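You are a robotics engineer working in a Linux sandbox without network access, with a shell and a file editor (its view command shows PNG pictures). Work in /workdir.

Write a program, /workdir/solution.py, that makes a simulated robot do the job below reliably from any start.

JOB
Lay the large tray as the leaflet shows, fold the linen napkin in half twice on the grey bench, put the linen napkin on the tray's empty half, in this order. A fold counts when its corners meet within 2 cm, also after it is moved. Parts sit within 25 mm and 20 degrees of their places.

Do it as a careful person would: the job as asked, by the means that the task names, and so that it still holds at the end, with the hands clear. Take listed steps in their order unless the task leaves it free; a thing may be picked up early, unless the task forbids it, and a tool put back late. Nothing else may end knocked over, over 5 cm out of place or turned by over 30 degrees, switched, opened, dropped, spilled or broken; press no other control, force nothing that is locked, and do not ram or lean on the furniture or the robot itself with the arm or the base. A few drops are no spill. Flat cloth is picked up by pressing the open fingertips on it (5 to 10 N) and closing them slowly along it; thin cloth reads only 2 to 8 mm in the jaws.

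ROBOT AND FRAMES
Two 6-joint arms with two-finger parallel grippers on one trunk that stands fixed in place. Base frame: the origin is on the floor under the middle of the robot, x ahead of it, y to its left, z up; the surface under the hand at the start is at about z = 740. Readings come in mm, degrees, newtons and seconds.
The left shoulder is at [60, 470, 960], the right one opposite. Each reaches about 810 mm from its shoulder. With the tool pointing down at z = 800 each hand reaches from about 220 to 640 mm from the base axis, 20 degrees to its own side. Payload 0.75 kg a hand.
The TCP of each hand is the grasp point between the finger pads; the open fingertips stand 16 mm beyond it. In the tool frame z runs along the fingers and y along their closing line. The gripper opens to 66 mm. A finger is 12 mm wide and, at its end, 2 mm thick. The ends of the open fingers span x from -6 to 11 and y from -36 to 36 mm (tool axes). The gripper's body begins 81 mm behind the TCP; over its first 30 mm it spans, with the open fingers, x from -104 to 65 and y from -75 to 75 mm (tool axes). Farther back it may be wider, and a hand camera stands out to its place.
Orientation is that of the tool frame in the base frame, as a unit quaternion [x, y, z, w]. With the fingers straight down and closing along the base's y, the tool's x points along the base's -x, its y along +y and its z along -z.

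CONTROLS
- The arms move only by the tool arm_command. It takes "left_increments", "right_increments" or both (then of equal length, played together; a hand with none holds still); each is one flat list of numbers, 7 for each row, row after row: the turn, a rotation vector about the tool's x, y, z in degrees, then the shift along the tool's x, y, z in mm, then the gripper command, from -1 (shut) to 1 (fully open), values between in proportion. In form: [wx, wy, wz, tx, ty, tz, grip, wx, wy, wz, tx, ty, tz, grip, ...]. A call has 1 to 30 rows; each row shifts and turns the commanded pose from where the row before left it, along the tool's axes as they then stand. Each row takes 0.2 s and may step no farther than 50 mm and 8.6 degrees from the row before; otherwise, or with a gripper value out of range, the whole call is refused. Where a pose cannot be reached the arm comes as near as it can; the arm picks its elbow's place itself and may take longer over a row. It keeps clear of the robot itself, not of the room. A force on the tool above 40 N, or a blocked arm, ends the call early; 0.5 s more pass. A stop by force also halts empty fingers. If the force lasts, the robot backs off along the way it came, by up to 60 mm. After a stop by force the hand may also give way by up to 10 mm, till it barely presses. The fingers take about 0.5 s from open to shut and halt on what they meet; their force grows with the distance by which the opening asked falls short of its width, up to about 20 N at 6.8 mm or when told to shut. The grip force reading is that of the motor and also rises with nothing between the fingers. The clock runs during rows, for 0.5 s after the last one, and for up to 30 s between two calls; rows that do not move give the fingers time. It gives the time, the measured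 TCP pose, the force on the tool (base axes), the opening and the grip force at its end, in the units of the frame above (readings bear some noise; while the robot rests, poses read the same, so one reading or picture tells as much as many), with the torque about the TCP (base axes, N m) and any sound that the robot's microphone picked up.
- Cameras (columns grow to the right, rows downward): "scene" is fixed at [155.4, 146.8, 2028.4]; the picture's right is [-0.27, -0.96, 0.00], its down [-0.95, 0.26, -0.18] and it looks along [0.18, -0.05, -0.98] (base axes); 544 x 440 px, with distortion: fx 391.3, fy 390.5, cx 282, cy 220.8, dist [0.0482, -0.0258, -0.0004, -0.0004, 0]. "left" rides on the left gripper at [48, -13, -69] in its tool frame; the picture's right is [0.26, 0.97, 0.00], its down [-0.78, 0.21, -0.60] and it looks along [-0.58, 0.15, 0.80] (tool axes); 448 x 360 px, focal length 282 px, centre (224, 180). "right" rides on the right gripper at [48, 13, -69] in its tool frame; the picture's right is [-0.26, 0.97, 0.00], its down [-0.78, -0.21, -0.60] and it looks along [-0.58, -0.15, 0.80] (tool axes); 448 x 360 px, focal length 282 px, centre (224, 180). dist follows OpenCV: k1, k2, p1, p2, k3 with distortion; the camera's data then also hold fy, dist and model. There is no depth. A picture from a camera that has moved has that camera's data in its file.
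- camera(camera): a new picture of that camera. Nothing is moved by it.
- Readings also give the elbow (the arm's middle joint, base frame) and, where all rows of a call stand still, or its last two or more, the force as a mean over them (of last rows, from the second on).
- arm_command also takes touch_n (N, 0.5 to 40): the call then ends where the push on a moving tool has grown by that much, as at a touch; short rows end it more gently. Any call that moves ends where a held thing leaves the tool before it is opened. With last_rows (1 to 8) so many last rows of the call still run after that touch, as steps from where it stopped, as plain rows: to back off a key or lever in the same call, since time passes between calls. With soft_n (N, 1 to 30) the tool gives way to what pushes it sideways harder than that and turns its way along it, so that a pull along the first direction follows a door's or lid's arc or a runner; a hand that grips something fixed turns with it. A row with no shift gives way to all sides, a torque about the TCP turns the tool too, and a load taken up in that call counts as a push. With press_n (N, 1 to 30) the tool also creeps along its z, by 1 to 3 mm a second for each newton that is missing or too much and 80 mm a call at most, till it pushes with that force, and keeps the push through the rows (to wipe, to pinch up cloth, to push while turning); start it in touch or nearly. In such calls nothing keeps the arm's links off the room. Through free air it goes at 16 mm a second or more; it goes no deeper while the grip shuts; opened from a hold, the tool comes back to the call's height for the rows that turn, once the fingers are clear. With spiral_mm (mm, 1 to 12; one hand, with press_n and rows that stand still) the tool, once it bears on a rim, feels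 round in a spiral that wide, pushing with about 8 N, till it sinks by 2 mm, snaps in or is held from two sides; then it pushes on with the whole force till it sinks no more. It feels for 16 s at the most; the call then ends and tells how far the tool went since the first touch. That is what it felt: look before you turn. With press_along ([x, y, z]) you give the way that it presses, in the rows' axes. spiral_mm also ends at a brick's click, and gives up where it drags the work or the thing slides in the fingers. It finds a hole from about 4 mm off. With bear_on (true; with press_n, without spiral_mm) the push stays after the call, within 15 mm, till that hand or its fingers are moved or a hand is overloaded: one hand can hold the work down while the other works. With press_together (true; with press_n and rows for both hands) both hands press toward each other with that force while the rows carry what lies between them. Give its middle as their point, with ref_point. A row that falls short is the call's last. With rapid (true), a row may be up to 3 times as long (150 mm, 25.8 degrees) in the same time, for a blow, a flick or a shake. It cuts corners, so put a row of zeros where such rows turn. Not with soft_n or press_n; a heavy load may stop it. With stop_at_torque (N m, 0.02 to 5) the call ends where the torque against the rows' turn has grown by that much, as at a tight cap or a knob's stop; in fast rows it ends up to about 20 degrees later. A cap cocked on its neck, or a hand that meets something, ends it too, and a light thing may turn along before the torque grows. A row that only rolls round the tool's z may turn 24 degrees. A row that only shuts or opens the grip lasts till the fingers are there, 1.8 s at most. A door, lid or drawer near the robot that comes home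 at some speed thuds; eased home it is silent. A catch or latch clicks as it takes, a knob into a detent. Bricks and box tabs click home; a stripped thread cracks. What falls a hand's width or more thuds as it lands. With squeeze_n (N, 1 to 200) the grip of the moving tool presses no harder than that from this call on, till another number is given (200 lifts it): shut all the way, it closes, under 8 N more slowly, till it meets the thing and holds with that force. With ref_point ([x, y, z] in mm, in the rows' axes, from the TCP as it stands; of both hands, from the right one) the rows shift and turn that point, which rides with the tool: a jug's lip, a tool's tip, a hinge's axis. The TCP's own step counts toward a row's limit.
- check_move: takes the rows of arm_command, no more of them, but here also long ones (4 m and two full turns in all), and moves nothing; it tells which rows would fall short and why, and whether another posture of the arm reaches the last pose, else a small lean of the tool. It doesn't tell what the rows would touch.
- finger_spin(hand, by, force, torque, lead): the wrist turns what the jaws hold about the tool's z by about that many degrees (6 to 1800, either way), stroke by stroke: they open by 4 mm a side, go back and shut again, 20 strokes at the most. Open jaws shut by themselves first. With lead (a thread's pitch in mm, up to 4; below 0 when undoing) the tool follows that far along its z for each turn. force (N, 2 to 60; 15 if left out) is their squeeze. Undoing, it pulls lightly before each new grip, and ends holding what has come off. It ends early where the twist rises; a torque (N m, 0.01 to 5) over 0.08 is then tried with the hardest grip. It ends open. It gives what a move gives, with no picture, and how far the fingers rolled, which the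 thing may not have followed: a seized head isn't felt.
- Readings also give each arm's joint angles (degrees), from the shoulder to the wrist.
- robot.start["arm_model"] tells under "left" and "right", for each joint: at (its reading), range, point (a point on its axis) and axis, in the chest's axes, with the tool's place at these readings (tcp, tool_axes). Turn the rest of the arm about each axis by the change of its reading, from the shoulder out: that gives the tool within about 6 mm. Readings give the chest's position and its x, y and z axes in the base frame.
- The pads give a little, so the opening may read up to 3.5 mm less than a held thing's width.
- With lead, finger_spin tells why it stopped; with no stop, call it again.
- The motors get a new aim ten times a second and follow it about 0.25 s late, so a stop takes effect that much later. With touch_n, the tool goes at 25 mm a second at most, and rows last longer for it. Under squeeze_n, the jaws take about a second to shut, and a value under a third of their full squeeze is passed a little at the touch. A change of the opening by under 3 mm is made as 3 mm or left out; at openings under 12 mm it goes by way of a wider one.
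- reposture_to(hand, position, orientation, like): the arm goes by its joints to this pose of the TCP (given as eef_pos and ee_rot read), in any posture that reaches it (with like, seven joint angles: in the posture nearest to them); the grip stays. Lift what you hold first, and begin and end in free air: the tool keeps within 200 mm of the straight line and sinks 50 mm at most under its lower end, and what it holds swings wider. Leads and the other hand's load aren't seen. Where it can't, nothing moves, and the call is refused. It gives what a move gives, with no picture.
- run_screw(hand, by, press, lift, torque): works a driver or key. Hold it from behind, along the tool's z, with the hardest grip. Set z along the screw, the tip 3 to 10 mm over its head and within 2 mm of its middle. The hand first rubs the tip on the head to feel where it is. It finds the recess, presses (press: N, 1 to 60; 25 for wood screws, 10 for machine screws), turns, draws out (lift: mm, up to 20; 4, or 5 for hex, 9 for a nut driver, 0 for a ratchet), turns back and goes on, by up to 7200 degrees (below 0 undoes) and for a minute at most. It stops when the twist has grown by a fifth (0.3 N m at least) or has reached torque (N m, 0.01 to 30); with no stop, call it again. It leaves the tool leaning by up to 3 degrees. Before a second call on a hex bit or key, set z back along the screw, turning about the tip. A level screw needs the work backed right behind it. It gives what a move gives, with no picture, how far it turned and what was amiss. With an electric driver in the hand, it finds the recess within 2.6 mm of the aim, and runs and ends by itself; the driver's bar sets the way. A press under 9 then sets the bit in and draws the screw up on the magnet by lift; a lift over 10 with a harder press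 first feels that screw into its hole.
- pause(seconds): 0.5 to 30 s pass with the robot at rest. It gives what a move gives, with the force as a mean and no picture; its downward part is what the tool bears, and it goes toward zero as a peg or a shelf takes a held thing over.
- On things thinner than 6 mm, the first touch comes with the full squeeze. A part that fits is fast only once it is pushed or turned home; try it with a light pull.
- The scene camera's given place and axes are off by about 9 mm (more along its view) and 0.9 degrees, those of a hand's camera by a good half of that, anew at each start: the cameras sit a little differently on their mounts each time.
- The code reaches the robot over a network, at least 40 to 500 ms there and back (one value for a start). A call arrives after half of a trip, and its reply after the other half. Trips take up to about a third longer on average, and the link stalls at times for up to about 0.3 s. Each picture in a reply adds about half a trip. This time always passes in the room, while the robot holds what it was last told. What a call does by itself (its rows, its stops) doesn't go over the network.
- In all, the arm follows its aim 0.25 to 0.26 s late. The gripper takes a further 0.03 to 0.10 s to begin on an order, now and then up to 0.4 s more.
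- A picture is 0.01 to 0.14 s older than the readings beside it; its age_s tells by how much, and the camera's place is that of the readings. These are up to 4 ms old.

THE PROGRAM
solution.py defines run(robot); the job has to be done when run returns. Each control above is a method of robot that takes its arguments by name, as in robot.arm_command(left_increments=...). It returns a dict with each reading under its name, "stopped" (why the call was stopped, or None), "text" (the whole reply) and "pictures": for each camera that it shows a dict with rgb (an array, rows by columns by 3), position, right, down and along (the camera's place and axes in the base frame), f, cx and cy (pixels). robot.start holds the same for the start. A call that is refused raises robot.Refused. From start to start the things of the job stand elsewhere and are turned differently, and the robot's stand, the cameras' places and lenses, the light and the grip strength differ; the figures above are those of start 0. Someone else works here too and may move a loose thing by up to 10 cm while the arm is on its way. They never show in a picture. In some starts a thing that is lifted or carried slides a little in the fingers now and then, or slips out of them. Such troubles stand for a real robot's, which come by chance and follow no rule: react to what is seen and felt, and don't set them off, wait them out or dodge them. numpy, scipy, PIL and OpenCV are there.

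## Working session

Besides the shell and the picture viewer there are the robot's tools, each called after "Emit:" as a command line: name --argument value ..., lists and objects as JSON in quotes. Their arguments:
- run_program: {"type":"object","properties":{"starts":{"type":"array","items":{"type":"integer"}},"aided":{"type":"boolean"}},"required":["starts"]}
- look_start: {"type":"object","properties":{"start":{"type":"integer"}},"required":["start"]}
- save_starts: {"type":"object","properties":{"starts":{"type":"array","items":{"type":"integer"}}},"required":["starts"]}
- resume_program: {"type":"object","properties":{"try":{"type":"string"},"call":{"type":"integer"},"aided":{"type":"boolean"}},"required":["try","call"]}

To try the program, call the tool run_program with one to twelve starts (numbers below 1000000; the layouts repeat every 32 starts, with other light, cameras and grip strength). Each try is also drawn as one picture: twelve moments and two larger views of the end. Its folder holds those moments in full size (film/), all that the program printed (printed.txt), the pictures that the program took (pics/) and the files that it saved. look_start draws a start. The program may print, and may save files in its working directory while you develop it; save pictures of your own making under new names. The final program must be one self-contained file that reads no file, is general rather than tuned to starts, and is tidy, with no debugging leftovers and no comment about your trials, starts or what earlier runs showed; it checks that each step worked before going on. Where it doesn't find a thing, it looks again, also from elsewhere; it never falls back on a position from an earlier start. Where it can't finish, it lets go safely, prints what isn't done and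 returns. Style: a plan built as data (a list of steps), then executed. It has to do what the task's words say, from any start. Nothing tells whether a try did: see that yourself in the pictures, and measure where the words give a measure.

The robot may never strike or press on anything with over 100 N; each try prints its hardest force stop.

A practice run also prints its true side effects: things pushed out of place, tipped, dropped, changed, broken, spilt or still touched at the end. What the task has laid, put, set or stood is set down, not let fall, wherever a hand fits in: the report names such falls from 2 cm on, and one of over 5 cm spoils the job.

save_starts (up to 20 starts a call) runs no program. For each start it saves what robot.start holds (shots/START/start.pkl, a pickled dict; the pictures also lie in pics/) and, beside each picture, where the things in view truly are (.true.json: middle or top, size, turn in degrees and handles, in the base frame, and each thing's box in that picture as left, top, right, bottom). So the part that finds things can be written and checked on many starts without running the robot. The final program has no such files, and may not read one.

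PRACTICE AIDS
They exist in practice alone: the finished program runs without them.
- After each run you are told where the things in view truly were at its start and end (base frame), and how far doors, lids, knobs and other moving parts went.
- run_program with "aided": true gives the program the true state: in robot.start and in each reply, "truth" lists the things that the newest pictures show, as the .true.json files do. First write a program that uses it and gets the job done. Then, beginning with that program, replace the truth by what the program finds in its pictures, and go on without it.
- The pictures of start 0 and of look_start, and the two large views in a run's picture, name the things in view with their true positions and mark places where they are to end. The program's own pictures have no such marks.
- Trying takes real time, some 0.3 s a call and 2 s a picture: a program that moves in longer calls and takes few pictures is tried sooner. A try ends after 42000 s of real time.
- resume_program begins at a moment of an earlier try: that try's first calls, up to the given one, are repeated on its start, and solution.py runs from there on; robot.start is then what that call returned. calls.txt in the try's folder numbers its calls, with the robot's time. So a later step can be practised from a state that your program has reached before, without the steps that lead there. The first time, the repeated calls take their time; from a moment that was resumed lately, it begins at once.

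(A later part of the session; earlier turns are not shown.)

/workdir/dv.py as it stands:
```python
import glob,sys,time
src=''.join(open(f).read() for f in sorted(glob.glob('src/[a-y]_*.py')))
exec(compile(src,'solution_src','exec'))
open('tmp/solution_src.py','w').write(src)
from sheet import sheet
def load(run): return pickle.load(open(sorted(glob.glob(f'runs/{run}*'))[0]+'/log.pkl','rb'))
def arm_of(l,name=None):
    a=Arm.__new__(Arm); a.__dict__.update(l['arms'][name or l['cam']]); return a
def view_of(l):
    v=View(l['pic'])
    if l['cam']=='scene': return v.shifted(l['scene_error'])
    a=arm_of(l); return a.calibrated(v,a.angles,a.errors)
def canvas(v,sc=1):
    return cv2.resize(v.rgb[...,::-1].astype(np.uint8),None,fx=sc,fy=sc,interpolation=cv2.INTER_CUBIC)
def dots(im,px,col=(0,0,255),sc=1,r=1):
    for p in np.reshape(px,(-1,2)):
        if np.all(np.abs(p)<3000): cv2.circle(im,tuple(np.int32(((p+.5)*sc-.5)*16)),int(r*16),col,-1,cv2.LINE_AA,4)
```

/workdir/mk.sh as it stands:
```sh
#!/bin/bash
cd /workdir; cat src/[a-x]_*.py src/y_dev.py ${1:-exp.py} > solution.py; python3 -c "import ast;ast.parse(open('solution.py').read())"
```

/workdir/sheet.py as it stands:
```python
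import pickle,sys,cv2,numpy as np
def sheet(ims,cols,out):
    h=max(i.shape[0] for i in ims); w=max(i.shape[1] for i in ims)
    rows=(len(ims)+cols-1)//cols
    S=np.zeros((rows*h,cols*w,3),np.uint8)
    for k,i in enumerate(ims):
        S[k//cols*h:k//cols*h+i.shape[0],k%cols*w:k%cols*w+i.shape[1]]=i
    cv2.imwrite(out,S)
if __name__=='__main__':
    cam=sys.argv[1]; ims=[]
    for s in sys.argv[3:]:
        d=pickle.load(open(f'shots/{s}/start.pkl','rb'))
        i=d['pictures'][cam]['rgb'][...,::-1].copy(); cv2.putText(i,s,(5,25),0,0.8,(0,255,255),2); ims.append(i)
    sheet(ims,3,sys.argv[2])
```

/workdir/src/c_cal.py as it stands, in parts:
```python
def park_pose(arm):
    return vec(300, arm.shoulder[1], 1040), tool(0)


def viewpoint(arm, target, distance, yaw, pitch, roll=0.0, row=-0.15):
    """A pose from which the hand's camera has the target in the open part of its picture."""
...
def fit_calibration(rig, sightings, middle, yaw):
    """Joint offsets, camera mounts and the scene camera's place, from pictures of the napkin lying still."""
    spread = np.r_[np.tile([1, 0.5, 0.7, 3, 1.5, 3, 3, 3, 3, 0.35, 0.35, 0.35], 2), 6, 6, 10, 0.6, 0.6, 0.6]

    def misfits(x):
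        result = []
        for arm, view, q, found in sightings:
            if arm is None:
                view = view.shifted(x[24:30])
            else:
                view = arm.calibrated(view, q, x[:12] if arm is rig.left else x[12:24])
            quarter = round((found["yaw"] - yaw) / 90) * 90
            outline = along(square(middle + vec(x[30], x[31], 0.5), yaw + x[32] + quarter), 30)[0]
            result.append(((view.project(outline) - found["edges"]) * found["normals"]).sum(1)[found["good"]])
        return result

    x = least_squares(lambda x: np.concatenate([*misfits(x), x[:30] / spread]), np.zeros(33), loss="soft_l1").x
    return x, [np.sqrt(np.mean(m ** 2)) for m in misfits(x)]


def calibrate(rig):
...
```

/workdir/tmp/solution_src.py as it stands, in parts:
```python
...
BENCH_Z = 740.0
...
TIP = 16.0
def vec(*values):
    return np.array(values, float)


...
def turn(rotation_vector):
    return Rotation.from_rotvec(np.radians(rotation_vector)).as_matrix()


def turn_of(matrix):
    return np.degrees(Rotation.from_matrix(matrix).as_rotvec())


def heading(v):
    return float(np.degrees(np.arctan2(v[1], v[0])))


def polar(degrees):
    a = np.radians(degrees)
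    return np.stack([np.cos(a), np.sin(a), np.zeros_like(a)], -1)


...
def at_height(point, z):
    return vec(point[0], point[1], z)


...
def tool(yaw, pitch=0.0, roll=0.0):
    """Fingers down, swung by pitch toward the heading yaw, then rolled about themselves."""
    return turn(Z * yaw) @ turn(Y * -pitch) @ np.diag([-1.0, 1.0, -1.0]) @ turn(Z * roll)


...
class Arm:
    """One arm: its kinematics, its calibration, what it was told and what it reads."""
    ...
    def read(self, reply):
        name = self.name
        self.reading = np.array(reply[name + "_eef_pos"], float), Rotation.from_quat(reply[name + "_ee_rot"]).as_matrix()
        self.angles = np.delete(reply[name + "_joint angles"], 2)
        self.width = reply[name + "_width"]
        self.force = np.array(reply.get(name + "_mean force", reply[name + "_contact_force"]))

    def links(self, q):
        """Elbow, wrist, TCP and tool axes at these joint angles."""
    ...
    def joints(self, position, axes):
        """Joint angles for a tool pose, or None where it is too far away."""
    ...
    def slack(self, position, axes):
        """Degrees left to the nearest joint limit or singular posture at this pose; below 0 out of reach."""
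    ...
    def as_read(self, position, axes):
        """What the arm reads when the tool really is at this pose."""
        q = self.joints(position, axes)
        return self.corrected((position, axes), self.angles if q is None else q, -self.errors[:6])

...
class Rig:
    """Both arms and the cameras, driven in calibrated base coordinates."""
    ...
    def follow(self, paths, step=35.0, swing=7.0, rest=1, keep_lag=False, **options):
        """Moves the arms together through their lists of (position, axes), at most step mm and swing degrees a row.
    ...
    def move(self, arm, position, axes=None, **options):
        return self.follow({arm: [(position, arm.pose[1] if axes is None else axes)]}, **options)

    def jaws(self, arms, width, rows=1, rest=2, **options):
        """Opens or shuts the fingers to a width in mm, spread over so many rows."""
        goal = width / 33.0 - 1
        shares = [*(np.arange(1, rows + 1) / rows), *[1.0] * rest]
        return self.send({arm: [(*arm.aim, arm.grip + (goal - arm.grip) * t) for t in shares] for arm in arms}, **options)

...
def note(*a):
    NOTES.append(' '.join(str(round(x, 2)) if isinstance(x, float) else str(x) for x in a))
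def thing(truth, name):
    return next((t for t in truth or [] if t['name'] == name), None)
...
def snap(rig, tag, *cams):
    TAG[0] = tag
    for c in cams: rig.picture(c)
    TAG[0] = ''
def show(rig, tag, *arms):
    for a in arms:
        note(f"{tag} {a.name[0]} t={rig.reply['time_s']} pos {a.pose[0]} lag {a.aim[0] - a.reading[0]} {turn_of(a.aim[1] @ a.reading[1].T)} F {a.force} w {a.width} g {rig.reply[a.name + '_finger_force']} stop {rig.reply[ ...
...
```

```bash
cd /workdir
python3 - <<'E'
import pickle,json
for s in (0,32,64,96,128,160):
    d=pickle.load(open(f'/workdir/shots/{s}/start.pkl','rb')); p=d['pictures']['scene']
    t=json.load(open(f'/workdir/shots/{s}/pics/000_scene.true.json'))['things']
    print(s,p['position'],p['f'],d['left_eef_pos'],[(o['name'][-6:],o.get('centre'),o.get('yaw')) for o in t[:4]])
E
```

```text
0 [ 155.4  146.8 2028.4] 391.3 [369.5, 661.1, 1028.9] [('saucer', [326.0, 265.0, 751.0], -85.0), ('en cup', [639.0, 252.0, 771.0], 117.0), ('sachet', [566.0, -303.0, 781.0], -78.0), ('napkin', [400.0, -50.0, 740.0], None)]
32 [-106.8  -37.6 2326.8] 492.5 [367.8, 660.2, 974.2] [('saucer', [326.0, 265.0, 751.0], -85.0), ('en cup', [639.0, 252.0, 771.0], 117.0), ('sachet', [566.0, -303.0, 781.0], -78.0), ('napkin', [400.0, -50.0, 740.0], None)]
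64 [-120.7 -578.1 1830.8] 428.9 [367.2, 660.0, 960.0] [('saucer', [326.0, 265.0, 751.0], -85.0), ('en cup', [639.0, 252.0, 771.0], 117.0), ('sachet', [566.0, -303.0, 781.0], -78.0), ('napkin', [400.0, -50.0, 740.0], None)]
96 [  99.4  276.6 1993.9] 409.6 [369.6, 661.3, 1027.1] [('saucer', [326.0, 265.0, 751.0], -85.0), ('en cup', [639.0, 252.0, 771.0], 117.0), ('sachet', [566.0, -303.0, 781.0], -78.0), ('napkin', [400.0, -50.0, 740.0], None)]
128 [  41.8 -233.1 2257.5] 550.6 [349.4, 58.0, 1032.7] [('saucer', [326.0, 265.0, 751.0], -85.0), ('en cup', [639.0, 252.0, 771.0], 117.0), ('sachet', [566.0, -303.0, 781.0], -78.0), ('napkin', [400.0, -50.0, 740.0], None)]
160 [ 184.7   14.1 1889.6] 389.2 [351.4, 45.7, 995.5] [('saucer', [326.0, 265.0, 751.0], -85.0), ('en cup', [639.0, 252.0, 771.0], 117.0), ('sachet', [566.0, -303.0, 781.0], -78.0), ('napkin', [400.0, -50.0, 740.0], None)]
```

```bash
cd /workdir; cat > exp.py <<'E'
def cloth(rig):
    t = thing(rig.truth, 'linen napkin')
    note('  napkin', t and (t['own_corners'], t['top_z'], t['lies_open']))
def tip_pose(point, R):
    low = R @ vec(5 if R[2, 0] < -0.05 else 0, 0, TIP)
    return point - low, R
def reachable(a, point, yaw, roll=0):
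    for pitch in range(0, 50, 5):
        pose = tip_pose(point, tool(yaw, pitch, roll))
        if a.slack(*pose) > 3: return pitch
def pinch(rig, a, point, R, opening, force=7):
    p, R = tip_pose(point, R)
    a.grip = opening / 33 - 1
    rig.move(a, p + Z * 70, R)
    rig.move(a, p + Z * 30, R, step=15)
    rig.move(a, p + Z * 10, R, keep_lag=True, step=10); show(rig, 'above', a)
    rig.move(a, p - Z * 2, R, keep_lag=True, step=6); note('goal', p); show(rig, 'at', a)
    rig.jaws([a], opening, rows=4, press_n=force); show(rig, 'press', a); snap(rig, 'press', a.name)
    rig.jaws([a], 0, rows=int(opening / 4), press_n=force); show(rig, 'shut', a); snap(rig, 'shut', a.name)
    a.aim = a.reading
@dev
def run(robot):
    rig = Rig(robot)
    variant = {391.3: 0, 492.5: 1, 428.9: 2, 409.6: 3}[robot.start['pictures']['scene']['f']]
    middle, yaw = calibrate(rig)
    note('napkin', middle, yaw); cloth(rig)
    a = rig.right
    rig.move(rig.left, vec(330, 300, 900), tool(-75, 30))
    u = polar(yaw + 90)
    inset, opening, across = [(20, 40, False), (30, 50, True), (8, 50, True), (15, 24, False)][variant]
    point = at_height(middle + u * (140 - inset), BENCH_Z)
    ty = yaw if across else yaw + 90
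    pitch = reachable(a, point, ty); note('variant', variant, 'pitch', pitch)
    R = tool(ty, pitch)
    pinch(rig, a, point, R, opening)
    r = 140 - inset
    def at(t, k=0.85): return tip_pose(middle + u * r * np.cos(np.radians(t)) + Z * (k * r * np.sin(np.radians(t))), R)
    for ts in ((10, 25, 45), (65, 90), (110, 135), (155, 175)):
        rig.follow({a: [at(t) for t in ts]}, step=15); show(rig, 'fold', a); snap(rig, f'fold{ts[-1]}', 'left'); cloth(rig)
    snap(rig, 'down', 'right')
    rig.jaws([a], 30, rows=4); rig.move(a, a.pose[0] + Z * 80, step=15); snap(rig, 'up', 'right', 'left'); cloth(rig)
    rig.move(a, *park_pose(a)); snap(rig, 'end', 'scene'); cloth(rig)
E
./mk.sh
```

```text
(no output)
```

Emit:
run_program --starts '[0,32,64,96]' --aided true

```text
start 0: the program ran to its end; ended at 81 s after 44 calls; force stops 0; side effects: none; picture: runs/007_start0/film.png
truly, at the start (base frame, mm): green saucer middle [326.0, 265.0, 751.0], turned -85.0 degrees; green cup middle [639.0, 252.0, 771.0], turned 117.0 degrees; sugar sachet middle [566.0, -303.0, 781.0], turned -78.0 degrees; linen napkin middle [400.0, -50.0, 740.0], its own corners [[255.0, 85.0, 740.0], [265.0, -195.0, 740.0], [545.0, -185.0, 740.0], [535.0, 95.0, 740.0]], 100% lying open; grey bench top [560.0, -150.0, 740.0], turned -90.0 degrees; tray's empty half top [390.0, -332.0, 748.0], turned -90.0 degrees; microwave timer dial middle [550.0, 827.0, 1007.0], turned to 0.0 degrees (shut 0.0, open 300.0); large wooden tray middle [390.0, -415.0, 748.0], turned -90.0 degrees; sugar holder middle [566.0, -303.0, 752.0], turned -78.0 degrees; leaflet middle [737.0, -483.0, 873.0], turned -98.0 degrees
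truly, at the end (base frame, mm): green saucer middle [326.0, 265.0, 751.0], turned -85.0 degrees; green cup middle [639.0, 252.0, 771.0], turned 117.0 degrees; sugar sachet middle [566.0, -303.0, 781.0], turned -78.0 degrees; linen napkin middle [396.0, -161.0, 748.0], its own corners [[363.0, -209.0, 750.0], [261.0, -232.0, 740.0], [537.0, -216.0, 740.0], [496.0, -117.0, 764.0]], 45% lying open; grey bench top [560.0, -150.0, 740.0], turned -90.0 degrees; tray's empty half top [390.0, -332.0, 748.0], turned -90.0 degrees; large wooden tray middle [390.0, -415.0, 748.0], turned -90.0 degrees; sugar holder middle [566.0, -303.0, 752.0], turned -78.0 degrees
truly, parts that move: microwave timer dial turns from 0 (shut) to 300 (open) degrees: 0 at the start, 0 to 0 on the way, 0 at the end

start 32: the program ran to its end; ended at 79 s after 44 calls; force stops 0; side effects: none; picture: runs/007_start32/film.png
truly, at the start (base frame, mm): green saucer middle [326.0, 265.0, 751.0], turned -85.0 degrees; green cup middle [639.0, 252.0, 771.0], turned 117.0 degrees; sugar sachet middle [566.0, -303.0, 781.0], turned -78.0 degrees; linen napkin middle [400.0, -50.0, 740.0], its own corners [[255.0, 85.0, 740.0], [265.0, -195.0, 740.0], [545.0, -185.0, 740.0], [535.0, 95.0, 740.0]], 100% lying open; grey bench top [560.0, -150.0, 740.0], turned -90.0 degrees; tray's empty half top [390.0, -332.0, 748.0], turned -90.0 degrees; microwave timer dial middle [550.0, 827.0, 1007.0], turned to 0.0 degrees (shut 0.0, open 300.0); large wooden tray middle [390.0, -415.0, 748.0], turned -90.0 degrees; microwave power dial middle [550.0, 827.0, 1104.0], turned to 180.0 degrees (shut 0.0, open 180.0); sugar holder middle [566.0, -303.0, 752.0], turned -78.0 degrees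; leaflet middle [737.0, -483.0, 873.0], turned -98.0 degrees
truly, at the end (base frame, mm): green saucer middle [326.0, 265.0, 751.0], turned -85.0 degrees; green cup middle [639.0, 252.0, 771.0], turned 117.0 degrees; sugar sachet middle [566.0, -303.0, 781.0], turned -78.0 degrees; linen napkin middle [397.0, -37.0, 740.0], its own corners [[250.0, 93.0, 740.0], [267.0, -186.0, 740.0], [546.0, -166.0, 740.0], [524.0, 113.0, 740.0]], 100% lying open; grey bench top [560.0, -150.0, 740.0], turned -90.0 degrees; tray's empty half top [390.0, -332.0, 748.0], turned -90.0 degrees; large wooden tray middle [390.0, -415.0, 748.0], turned -90.0 degrees; sugar holder middle [566.0, -303.0, 752.0], turned -78.0 degrees
truly, parts that move: microwave timer dial turns from 0 (shut) to 300 (open) degrees: 0 at the start, 0 to 0 on the way, 0 at the end; microwave power dial turns from 0 (shut) to 180 (open) degrees: 180 at the start, 180 to 180 on the way, 180 at the end

start 64: the program ran to its end; ended at 45 s after 21 calls; force stops 0; side effects: none; picture: runs/007_start64/film.png
truly, at the start (base frame, mm): green saucer middle [326.0, 265.0, 751.0], turned -85.0 degrees; green cup middle [639.0, 252.0, 771.0], turned 117.0 degrees; sugar sachet middle [566.0, -303.0, 781.0], turned -78.0 degrees; linen napkin middle [400.0, -50.0, 740.0], its own corners [[255.0, 85.0, 740.0], [265.0, -195.0, 740.0], [545.0, -185.0, 740.0], [535.0, 95.0, 740.0]], 100% lying open; grey bench top [560.0, -150.0, 740.0], turned -90.0 degrees; tray's empty half top [390.0, -332.0, 748.0], turned -90.0 degrees; microwave timer dial middle [550.0, 827.0, 1007.0], turned to 0.0 degrees (shut 0.0, open 300.0); large wooden tray middle [390.0, -415.0, 748.0], turned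 -90.0 degrees
truly, at the end (base frame, mm): green saucer middle [326.0, 265.0, 751.0], turned -85.0 degrees; green cup middle [639.0, 252.0, 771.0], turned 117.0 degrees; sugar sachet middle [566.0, -303.0, 781.0], turned -78.0 degrees; linen napkin middle [400.0, -50.0, 740.0], its own corners [[255.0, 85.0, 740.0], [265.0, -195.0, 740.0], [545.0, -185.0, 740.0], [535.0, 95.0, 740.0]], 100% lying open; grey bench top [560.0, -150.0, 740.0], turned -90.0 degrees; tray's empty half top [390.0, -332.0, 748.0], turned -90.0 degrees; large wooden tray middle [390.0, -415.0, 748.0], turned -90.0 degrees; sugar holder middle [566.0, -303.0, 752.0], turned -78.0 degrees
truly, parts that move: microwave timer dial turns from 0 (shut) to 300 (open) degrees: 0 at the start, 0 to 0 on the way, 0 at the end
CRASH  ~~~~^^^^^^^
  File "solution.py", line 468, in run
    R = tool(ty, pitch)
  File "solution.py", line 55, in tool
    return turn(Z * yaw) @ turn(Y * -pitch) @ np.diag([-1.0, 1.0, -1.0]) @ turn(Z * roll)
                                    ^^^^^^
TypeError: bad operand type for unary -: 'NoneType'

start 96: the program ran to its end; ended at 92 s after 44 calls; force stops 0; side effects: none; picture: runs/007_start96/film.png
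truly, at the start (base frame, mm): green saucer middle [326.0, 265.0, 751.0], turned -85.0 degrees; green cup middle [639.0, 252.0, 771.0], turned 117.0 degrees; sugar sachet middle [566.0, -303.0, 781.0], turned -78.0 degrees; linen napkin middle [400.0, -50.0, 740.0], its own corners [[255.0, 85.0, 740.0], [265.0, -195.0, 740.0], [545.0, -185.0, 740.0], [535.0, 95.0, 740.0]], 100% lying open; grey bench top [560.0, -150.0, 740.0], turned -90.0 degrees; tray's empty half top [390.0, -332.0, 748.0], turned -90.0 degrees; large wooden tray middle [390.0, -415.0, 748.0], turned -90.0 degrees; sugar holder middle [566.0, -303.0, 752.0], turned -78.0 degrees
truly, at the end (base frame, mm): green saucer middle [326.0, 265.0, 751.0], turned -85.0 degrees; green cup middle [639.0, 252.0, 771.0], turned 117.0 degrees; sugar sachet middle [566.0, -303.0, 781.0], turned -78.0 degrees; linen napkin middle [409.0, -159.0, 746.0], its own corners [[330.0, -222.0, 741.0], [277.0, -232.0, 740.0], [552.0, -216.0, 740.0], [490.0, -103.0, 755.0]], 46% lying open; grey bench top [560.0, -150.0, 740.0], turned -90.0 degrees; tray's empty half top [390.0, -332.0, 748.0], turned -90.0 degrees; large wooden tray middle [390.0, -415.0, 748.0], turned -90.0 degrees; sugar holder middle [566.0, -303.0, 752.0], turned -78.0 degrees
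```

```bash
cd /workdir; for s in 0 32 64 96; do echo == $s; grep -v '^pic' runs/006_start$s/notes.txt | grep -v '^fold\|^above' | cut -c1-250; done; python3 - <<'E'
from dv import *
ims=[]
for s in (0,32,64,96):
    L=pickle.load(open(f'runs/006_start{s}/log.pkl','rb'))
    for l in L:
        if l['tag'] in('shut','fold45','fold90','fold135','fold175') or (l['tag']=='up' and l['cam']=='left'):
            ims.append(cv2.resize(cv2.rotate(l['pic']['rgb'][...,::-1],cv2.ROTATE_180),None,fx=.65,fy=.65,interpolation=cv2.INTER_AREA))
sheet(ims,6,'tmp/a.png')
E
```

```text
== 0
== 32
== 64
== 96grep: runs/006_start0/notes.txt: No such file or directory
grep: runs/006_start32/notes.txt: No such file or directory
grep: runs/006_start64/notes.txt: No such file or directory
grep: runs/006_start96/notes.txt: No such file or directory
Traceback (most recent call last):
  File "<stdin>", line 4, in <module>
FileNotFoundError: [Errno 2] No such file or directory: 'runs/006_start0/log.pkl'
```

View /workdir/tmp/a.png

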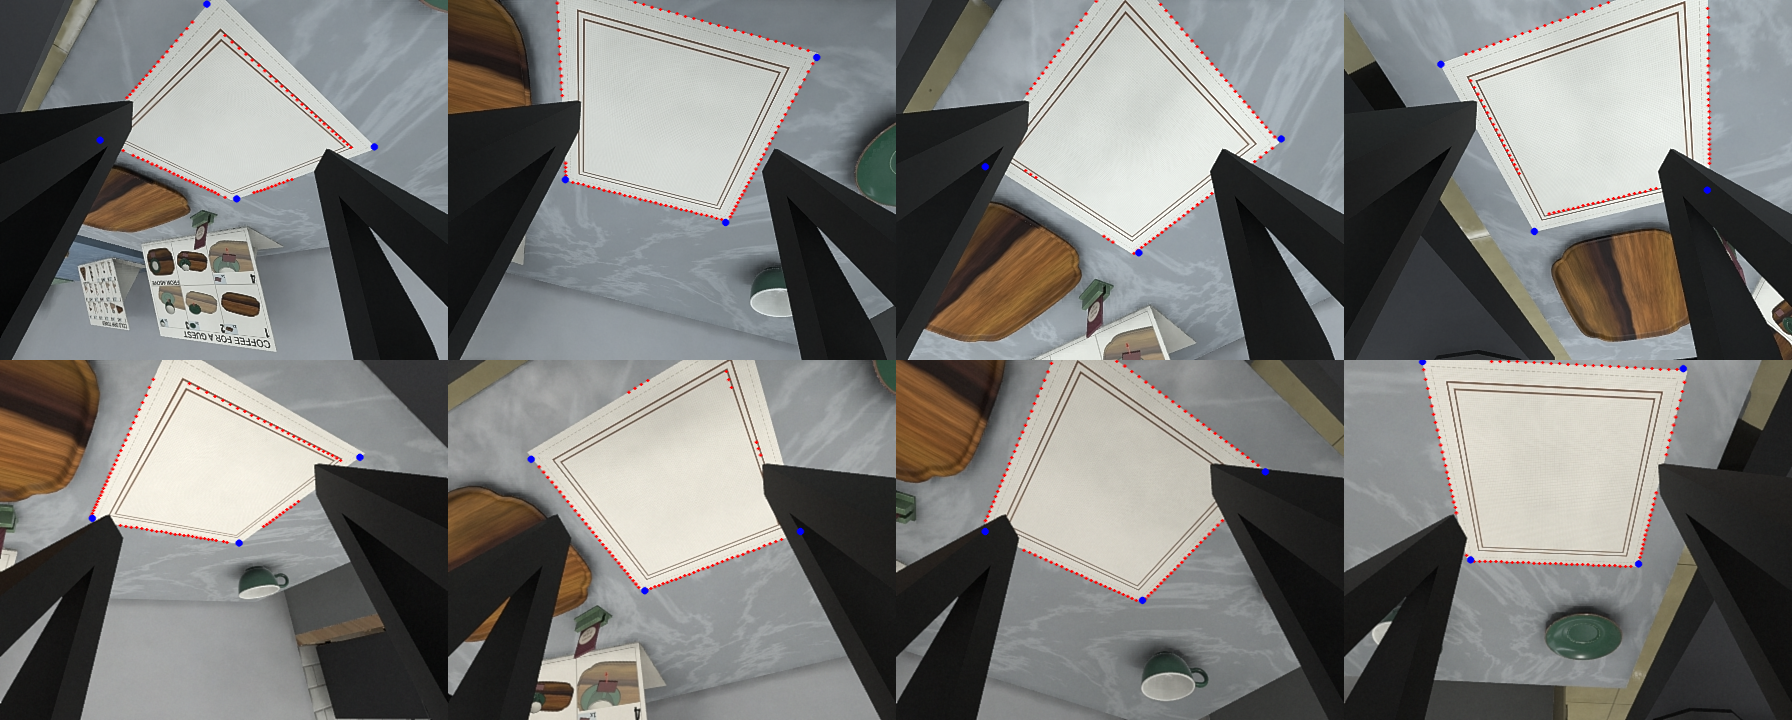

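```bash
cd /workdir
cat >> dv.py <<'E'
def last(n=None):
    n=n or sorted(glob.glob('runs/*/log.pkl'))[-1].split('/')[1][:3]
    return sorted(glob.glob(f'runs/{n}*'),key=lambda r:int(r.split('start')[1].split('_')[0]))
def logs(n=None): return [(r.split('start')[1],pickle.load(open(r+'/log.pkl','rb'))) for r in last(n) if glob.glob(r+'/log.pkl')]
def tile(l,sc,label=''):
    im=l['pic']['rgb'][...,::-1].copy()
    im=cv2.rotate(im,cv2.ROTATE_180) if l['cam']!='scene' else cv2.resize(im,(448,360),interpolation=cv2.INTER_AREA)
    im=cv2.resize(im,None,fx=sc,fy=sc,interpolation=cv2.INTER_AREA if sc<1 else cv2.INTER_CUBIC)
    cv2.putText(im,f"{label} {l['cam'][0]} {l['tag']}",(4,14),0,0.45,(0,255,255),1,cv2.LINE_AA); return im
E
cat > vw.py <<'E'
# vw.py run|- starts|- cols scale sel...   sel: index, a:b, tag or tag/cam-letter
from dv import *
run,starts,cols,sc,*sel=sys.argv[1:]; ims=[]
for s,L in logs(None if run=='-' else run):
    if starts!='-' and s not in starts.split(','): continue
    idx=[]
    for q in sel or [':']:
        if ':' in q: a,b=q.split(':'); idx+=list(range(len(L)))[int(a) if a else None:int(b) if b else None]
        elif q.lstrip('-').isdigit(): idx.append(int(q)%len(L))
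        else:
            t,c=(q.split('/')+[''])[:2]; idx+=[i for i,l in enumerate(L) if l['tag'].startswith(t) and l['cam'].startswith(c)]
    ims+=[tile(L[i],float(sc),f'{s}:{i}') for i in sorted(set(idx))]
sheet(ims,int(cols),'tmp/a.png')
E
cat > nt.sh <<'E'
#!/bin/bash
cd /workdir; n=$(ls runs/*/notes.txt | sort | tail -1 | cut -d/ -f2 | cut -c1-3)
for d in runs/${n}_*; do echo "== $d"; grep -v '^pic' $d/notes.txt | grep -E "${2:-.}" | grep -vE "${1:-^$}" | cut -c1-${3:-230}; done
E
chmod +x nt.sh; ./nt.sh '^fold|^above|  napkin|File|\^'; python3 vw.py - 0,32,96 6 0.65 shut fold45 fold90 fold135 fold175 up/l
```

```text
== runs/007_start0
calibration [-0.3 -0.3  0.1 -0.1  1.3 -1.6 -2.  -0.1  0.7  0.4  0.1  0.   0.2 -0.2  0.2  0.2 -0.3  2.8 -3.1  2.7  6.  -0.3  0.3  0.   1.2  1.  12.7  0.1 -0.7  0.3 19.9  5.9  2.2] [0.24, 0.25, 0.24, 0.15, 0.25, 0.25, 0.21, 0.25, 0.
napkin [399.9 -49.1 740. ] 2.23
variant 0 pitch 20
goal [395.2  70.  756.7]
at r t=52.8 pos [396.8  72.7 759.1] lag [-4.  -1.7 -6.6] [0.  0.7 0.1] F [4.5 6.  4.8] w 40.0 g 0.0 stop None
press r t=54.6 pos [398.3  75.4 759.1] lag [-5.5 -4.4 -6.6] [-0.5  0.8  0.2] F [ -6.7 -10.1   9. ] w 40.3 g 0.2 stop None
shut r t=62.9 pos [397.9  79.7 759. ] lag [-5.1 -8.7 -6.5] [-0.9  1.3 -0.1] F [-3.2 -4.6 10.8] w 1.9 g 8.8 stop None
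== runs/007_start32
calibration [-0.  -0.5  0.3 -0.1  1.2 -1.4 -2.3  0.9 -0.5  0.5  0.5  0.   0.2 -0.2  0.   0.2 -0.1  3.  -1.2 -1.   1.9 -0.  -0.3  0.   2.9  1.3 -8.   0.6 -0.6  0.3 18.2 20.4  2.4] [0.27, 0.27, 0.26, 0.25, 0.32, 0.22, 0.2, 0.23, 0.2
napkin [398.2 -49.6 740. ] 2.39
variant 1 pitch 25
goal [391.4  60.2 756.6]
at r t=52.1 pos [393.1  62.6 760.5] lag [-5.7  2.1 -5.9] [ 0.6  1.  -0. ] F [ -7.1 -14.7   7.9] w 50.0 g 0.2 stop None
press r t=53.8 pos [394.5  65.7 760.5] lag [-7.1 -0.9 -5.9] [ 0.   1.4 -0.1] F [ -6.8 -14.1   9.5] w 50.3 g 0.8 stop None
shut r t=62.4 pos [398.   68.4 760. ] lag [-10.6  -3.6  -5.3] [-0.7  1.7 -0.2] F [-1.5 -1.9 11.2] w 0.4 g 0.9 stop None
== runs/007_start64
calibration [ -0.3   0.   -0.2  -0.1   1.5  -1.4   0.6   0.8  -7.5   0.    0.5   0.    0.3  -0.1   0.1   0.3  -0.3   3.2  -0.3  -4.   -6.7  -0.5  -0.1   0.1   1.7   3.1  -7.8  -0.3   0.    0.7 -10.4  -3.3   2.2] [0.18, 0.28, 0.24,
napkin [399.6 -48.3 740. ] 2.24
variant 2 pitch None
Traceback (most recent call last):
TypeError: bad operand type for unary -: 'NoneType'
== runs/007_start96
calibration [ -0.2  -0.   -0.1  -0.1   1.4  -1.1 -14.2  -0.3   5.7  -0.2   0.2   0.    0.1  -0.1   0.    0.3  -0.2   2.7  -5.8  -0.   -0.7  -0.4  -0.5   0.   -1.4   0.2  10.    0.2  -0.2   0.   -1.2   0.8  -3.7] [0.18, 0.26, 0.3, 
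napkin [398.8 -49.2 740. ] 2.31
variant 3 pitch 20
goal [393.8  74.9 756.7]
at r t=61.9 pos [394.   75.7 759.4] lag [-4.9 -0.9 -8.7] [-0.3  0.9  0.3] F [ -9.1 -13.6   7.7] w 24.1 g 0.0 stop None
press r t=64.1 pos [395.4  78.2 759.5] lag [-6.3 -3.4 -8.7] [-0.9  1.2  0.3] F [ -9.3 -13.7   9.3] w 24.1 g 0.1 stop None
shut r t=67.7 pos [396.9  82.2 759.4] lag [-7.9 -7.4 -8.6] [-1.2  1.2  0.1] F [-3.7 -6.5 10.2] w 1.4 g 23.9 stop None
```

View /workdir/tmp/a.png

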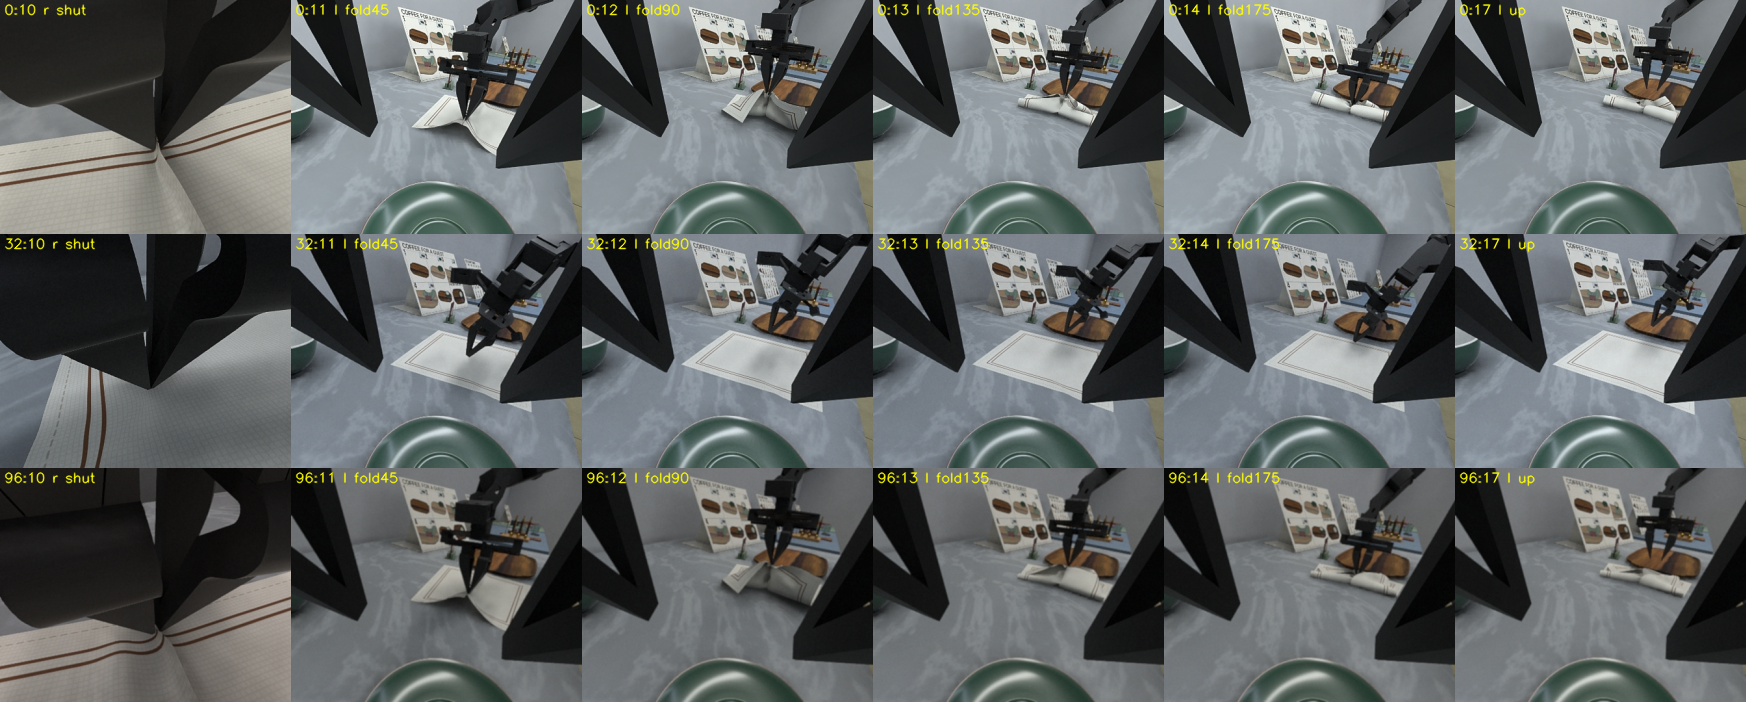

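```bash
cd /workdir
cat > t2.py <<'E'
from dv import *
rows=[]
for run in sorted(glob.glob('runs/004*')):
    L=pickle.load(open(run+'/log.pkl','rb')); s=run.split('start')[1]
    st=pickle.load(open(f'shots/{s}/start.pkl','rb'))
    for l in L:
        if l['cam']=='scene': continue
        arm=Arm(l['cam'],st); a=l['arms'][l['cam']]; q=arm.joints(a['pos'],a['rot']); qc=arm.joints(a['p'],a['R'])
        p0,R0=arm.links(q)[2:]; J=[]
        for j in range(6):
            p,R=arm.links(q+np.eye(6)[j]*.01)[2:]; J.append(np.r_[(p-p0)/1000/np.radians(.01),turn_of(R@R0.T)/.01])
        tau=np.array(J)@np.r_[a['force'],a['torque']]
        rows.append(np.r_[qc-q,tau,q[1],int(s),arm.side])
rows=np.array(rows)
for j in range(6):
    A=np.c_[rows[:,6+j],np.ones(len(rows))]; c=np.linalg.lstsq(A,rows[:,j],rcond=None)[0]; print(j,np.round(c*100)/100,c[0].round(3),'res',np.std(A@c-rows[:,j]).round(2),'tau range',rows[:,6+j].min().round(2),rows[:,6+j].max().round(2))
print(np.round(rows[:,[1,7,12,13,14]],1)[::2].tolist())
E
python3 t2.py; ./nt.sh x '^fold' | head -10
```

```text
0 [-0.6 -0.1] -0.644 res 0.21 tau range -0.36 0.35
1 [ 0.7 -1.5] 0.665 res 0.78 tau range -1.83 2.8
2 [-0.1 -0. ] -0.077 res 0.83 tau range -5.0 4.82
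3 [-2.3  0.9] -2.266 res 0.3 tau range -0.25 0.18
4 [ 0.  -0.1] 0.005 res 0.56 tau range -4.6 4.18
5 [-9.2 -0.3] -9.217 res 0.41 tau range -0.04 0.06
[[-0.1, 2.1, 43.4, 0.0, 1.0], [-2.3, -0.0, 9.3, 0.0, 1.0], [-0.6, 2.3, 48.5, 0.0, 1.0], [-3.3, -1.8, 46.6, 0.0, 1.0], [-1.7, -0.3, 21.5, 0.0, -1.0], [-1.3, 0.1, -5.9, 0.0, -1.0], [-1.2, 1.7, 51.5, 0.0, -1.0], [0.3, 0.6, 32.4, 0.0, -1.0], [-0.2, 1.2, 29.8, 2.0, 1.0], [-2.7, -0.7, 29.3, 2.0, 1.0], [-1.5, -0.2, -27.4, 2.0, 1.0], [-0.9, 1.2, 40.6, 2.0, 1.0], [-1.9, 1.2, 52.9, 2.0, -1.0], [-2.4, 0.2, -11.1, 2.0, -1.0], [-0.4, 2.4, 41.6, 5.0, 1.0], [-2.2, 0.2, 2.0, 5.0, 1.0], [-0.6, 1.8, 34.5, 5.0, 1.0], [-2.8, -1.1, 34.1, 5.0, 1.0], [-1.7, -0.9, 29.9, 5.0, -1.0], [-0.9, -0.1, 0.8, 5.0, -1.0], [0.4, 1.6, 33.5, 5.0, -1.0], [-2.0, -0.6, 33.3, 5.0, -1.0]]
== runs/007_start0
fold r t=65.3 pos [389.   26.3 792.4] lag [ 7.7  8.6 36.4] [ 2.9 -2.   0.2] F [10.5 14.1 -3.7] w 1.9 g 8.9 stop None
fold r t=67.7 pos [394.4 -54.4 828.5] lag [ 5.6  4.5 30.3] [ 2.6 -2.2  0.1] F [ 9.6 10.1 -3.9] w 1.9 g 8.6 stop None
fold r t=70.2 pos [ 394.8 -140.   804.5] lag [ 8.4  5.3 24.3] [ 2.1 -2.2  0. ] F [ 7.7  6.6 -4.6] w 1.9 g 8.9 stop None
fold r t=72.4 pos [ 402.  -171.   761.5] lag [2.5 1.7 4.1] [ 0.7 -0.4  0.1] F [1.4 2.4 3.5] w 1.9 g 8.7 stop None
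== runs/007_start32
fold r t=64.7 pos [385.6  19.5 786.9] lag [ 7.2  8.5 35.8] [ 2.9 -2.2  0.3] F [ 7.9 16.3 -4.4] w 0.0 g 0.0 stop None
fold r t=67.0 pos [389.7 -55.7 820.7] lag [ 6.3  6.  29.4] [ 2.6 -2.2  0.4] F [ 6.7 11.5 -4.3] w 0.0 g 0.1 stop None
fold r t=69.2 pos [ 392.4 -134.4  799. ] lag [ 6.9  7.  23.7] [ 2.4 -2.2  0.2] F [ 5.9  8.5 -5.2] w 0.0 g 0.1 stop None
fold r t=71.3 pos [ 397.2 -160.8  761.5] lag [3.4 1.6 3.2] [ 0.4 -0.6  0.2] F [1.7 2.1 3.4] w 0.0 g 0.1 stop None
```

Emit:
save_starts --starts '[33,65,97,129,161,193,225]'

```text
shots/33: start.pkl, pics/000_scene.true.json, pics/000_right.true.json, pics/000_left.true.json
shots/65: start.pkl, pics/000_scene.true.json, pics/000_right.true.json, pics/000_left.true.json
shots/97: start.pkl, pics/000_scene.true.json, pics/000_right.true.json, pics/000_left.true.json
shots/129: start.pkl, pics/000_scene.true.json, pics/000_right.true.json, pics/000_left.true.json
shots/161: start.pkl, pics/000_scene.true.json, pics/000_right.true.json, pics/000_left.true.json
shots/193: start.pkl, pics/000_scene.true.json, pics/000_right.true.json, pics/000_left.true.json
shots/225: start.pkl, pics/000_scene.true.json, pics/000_right.true.json, pics/000_left.true.json
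```

```bash
cd /workdir; python3 - <<'E'
s=open('src/c_cal.py').read()
s=s.replace("[1, 0.5, 0.7, 3, 1.5, 3, 3, 3, 3, 0.35, 0.35, 0.35]","[0.7, 0.3, 0.3, 2.5, 1.5, 3, 5, 5, 5, 0.4, 0.4, 0.4]")
open('src/c_cal.py','w').write(s)
E
cat >> src/y_dev.py <<'E'
def key(robot): return str(np.round(robot.start['pictures']['scene']['position'][:2]).astype(int).tolist())
E
cat > exp.py <<'E'
@dev
def run(robot):
    rig = Rig(robot)
    middle, yaw = calibrate(rig)
    note('CAL', key(robot), [round(float(v), 3) for v in np.r_[rig.left.errors, rig.right.errors, rig.scene_error]])
    D = []
    for p, R in ((vec(330, 330, 830), tool(-20, 0)), (vec(540, 130, 830), tool(-35, 25))):
        for d, r in [((0,0,40),(0,0,0)), ((0,0,0),(0,0,0)), ((0,0,10),(0,0,0)), ((0,0,40),(0,0,0)), ((0,0,30),(0,0,0)), ((0,0,0),(0,0,0)), ((-40,30,0),(0,0,0)), ((0,0,0),(0,0,0)), ((-30,-40,0),(0,0,0)), ((0,0,0),(0,0,0)), ((0,0,0),(6,0,0)), ((0,0,0),(0,0,0)), ((0,0,0),(0,6,6)), ((0,0,0),(0,0,0))]:
            M = np.diag([1, -1, 1.]); P = p + d; Q = R @ turn(vec(*r))
            rig.follow({rig.left: [(P, Q)], rig.right: [(M @ P, M @ Q @ M)]}, step=20)
            D.append([(a.joints(*a.aim), a.joints(*a.reading)) for a in rig.arms])
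    pickle.dump(D, open('fr.pkl', 'wb'))
    if key(robot) != '[15, 24]': return
    L, Rr = rig.left, rig.right
    rig.follow({L: [(vec(400, 200, 930), tool(-90, 55))], Rr: [(vec(400, -50, 880), tool(0))]})
    for yaw in (0, 90):
        rig.move(Rr, vec(400, -50, 880), tool(yaw), rest=3); snap(rig, 'hand', 'left')
    rig.jaws([Rr], 0); snap(rig, 'hand', 'left')
    rig.move(L, vec(400, 60, 880), tool(-90, 50)); snap(rig, 'tip', 'left')
    rig.move(Rr, vec(400, -50, 880), tool(0), rest=3); snap(rig, 'tip', 'left'); rig.jaws([Rr], 66)
    rig.follow({a: [park_pose(a)] for a in rig.arms})
    for name, dist, z in (('green saucer', 190, 800), ('green cup', 150, 810)):
        c = vec(*thing(robot.start['truth'], name)['centre'])
        for h in ((-50, -75) if name == 'green saucer' else (-30, -60)):
            p = at_height(c - polar(h) * dist * (0.7 if name == 'green saucer' else 1), z)
            rig.move(L, p + Z * 80, tool(h, 50)); rig.move(L, p, tool(h, 50), rest=3); snap(rig, name, 'left')
            rig.move(L, p + Z * 100, tool(h, 30))
        rig.move(L, *viewpoint(L, c, 230, heading(c - L.shoulder), -15), rest=3); snap(rig, name, 'left')
    for x in (260, 240, 220, 200, 180):
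        for yaw, z in ((0, 756), (90, 756), (90, 730), (180, 756)):
            pose = L.as_read(vec(x, 150, z), tool(-yaw))
            t = robot.check_move(left_increments=[float(v) for v in (*turn_of(L.aim[1].T @ pose[1]), *(L.aim[1].T @ (pose[0] - L.aim[0])), 1)])['text']
            note('check', x, yaw, z, t)
E
./mk.sh
```

```text
(no output)
```

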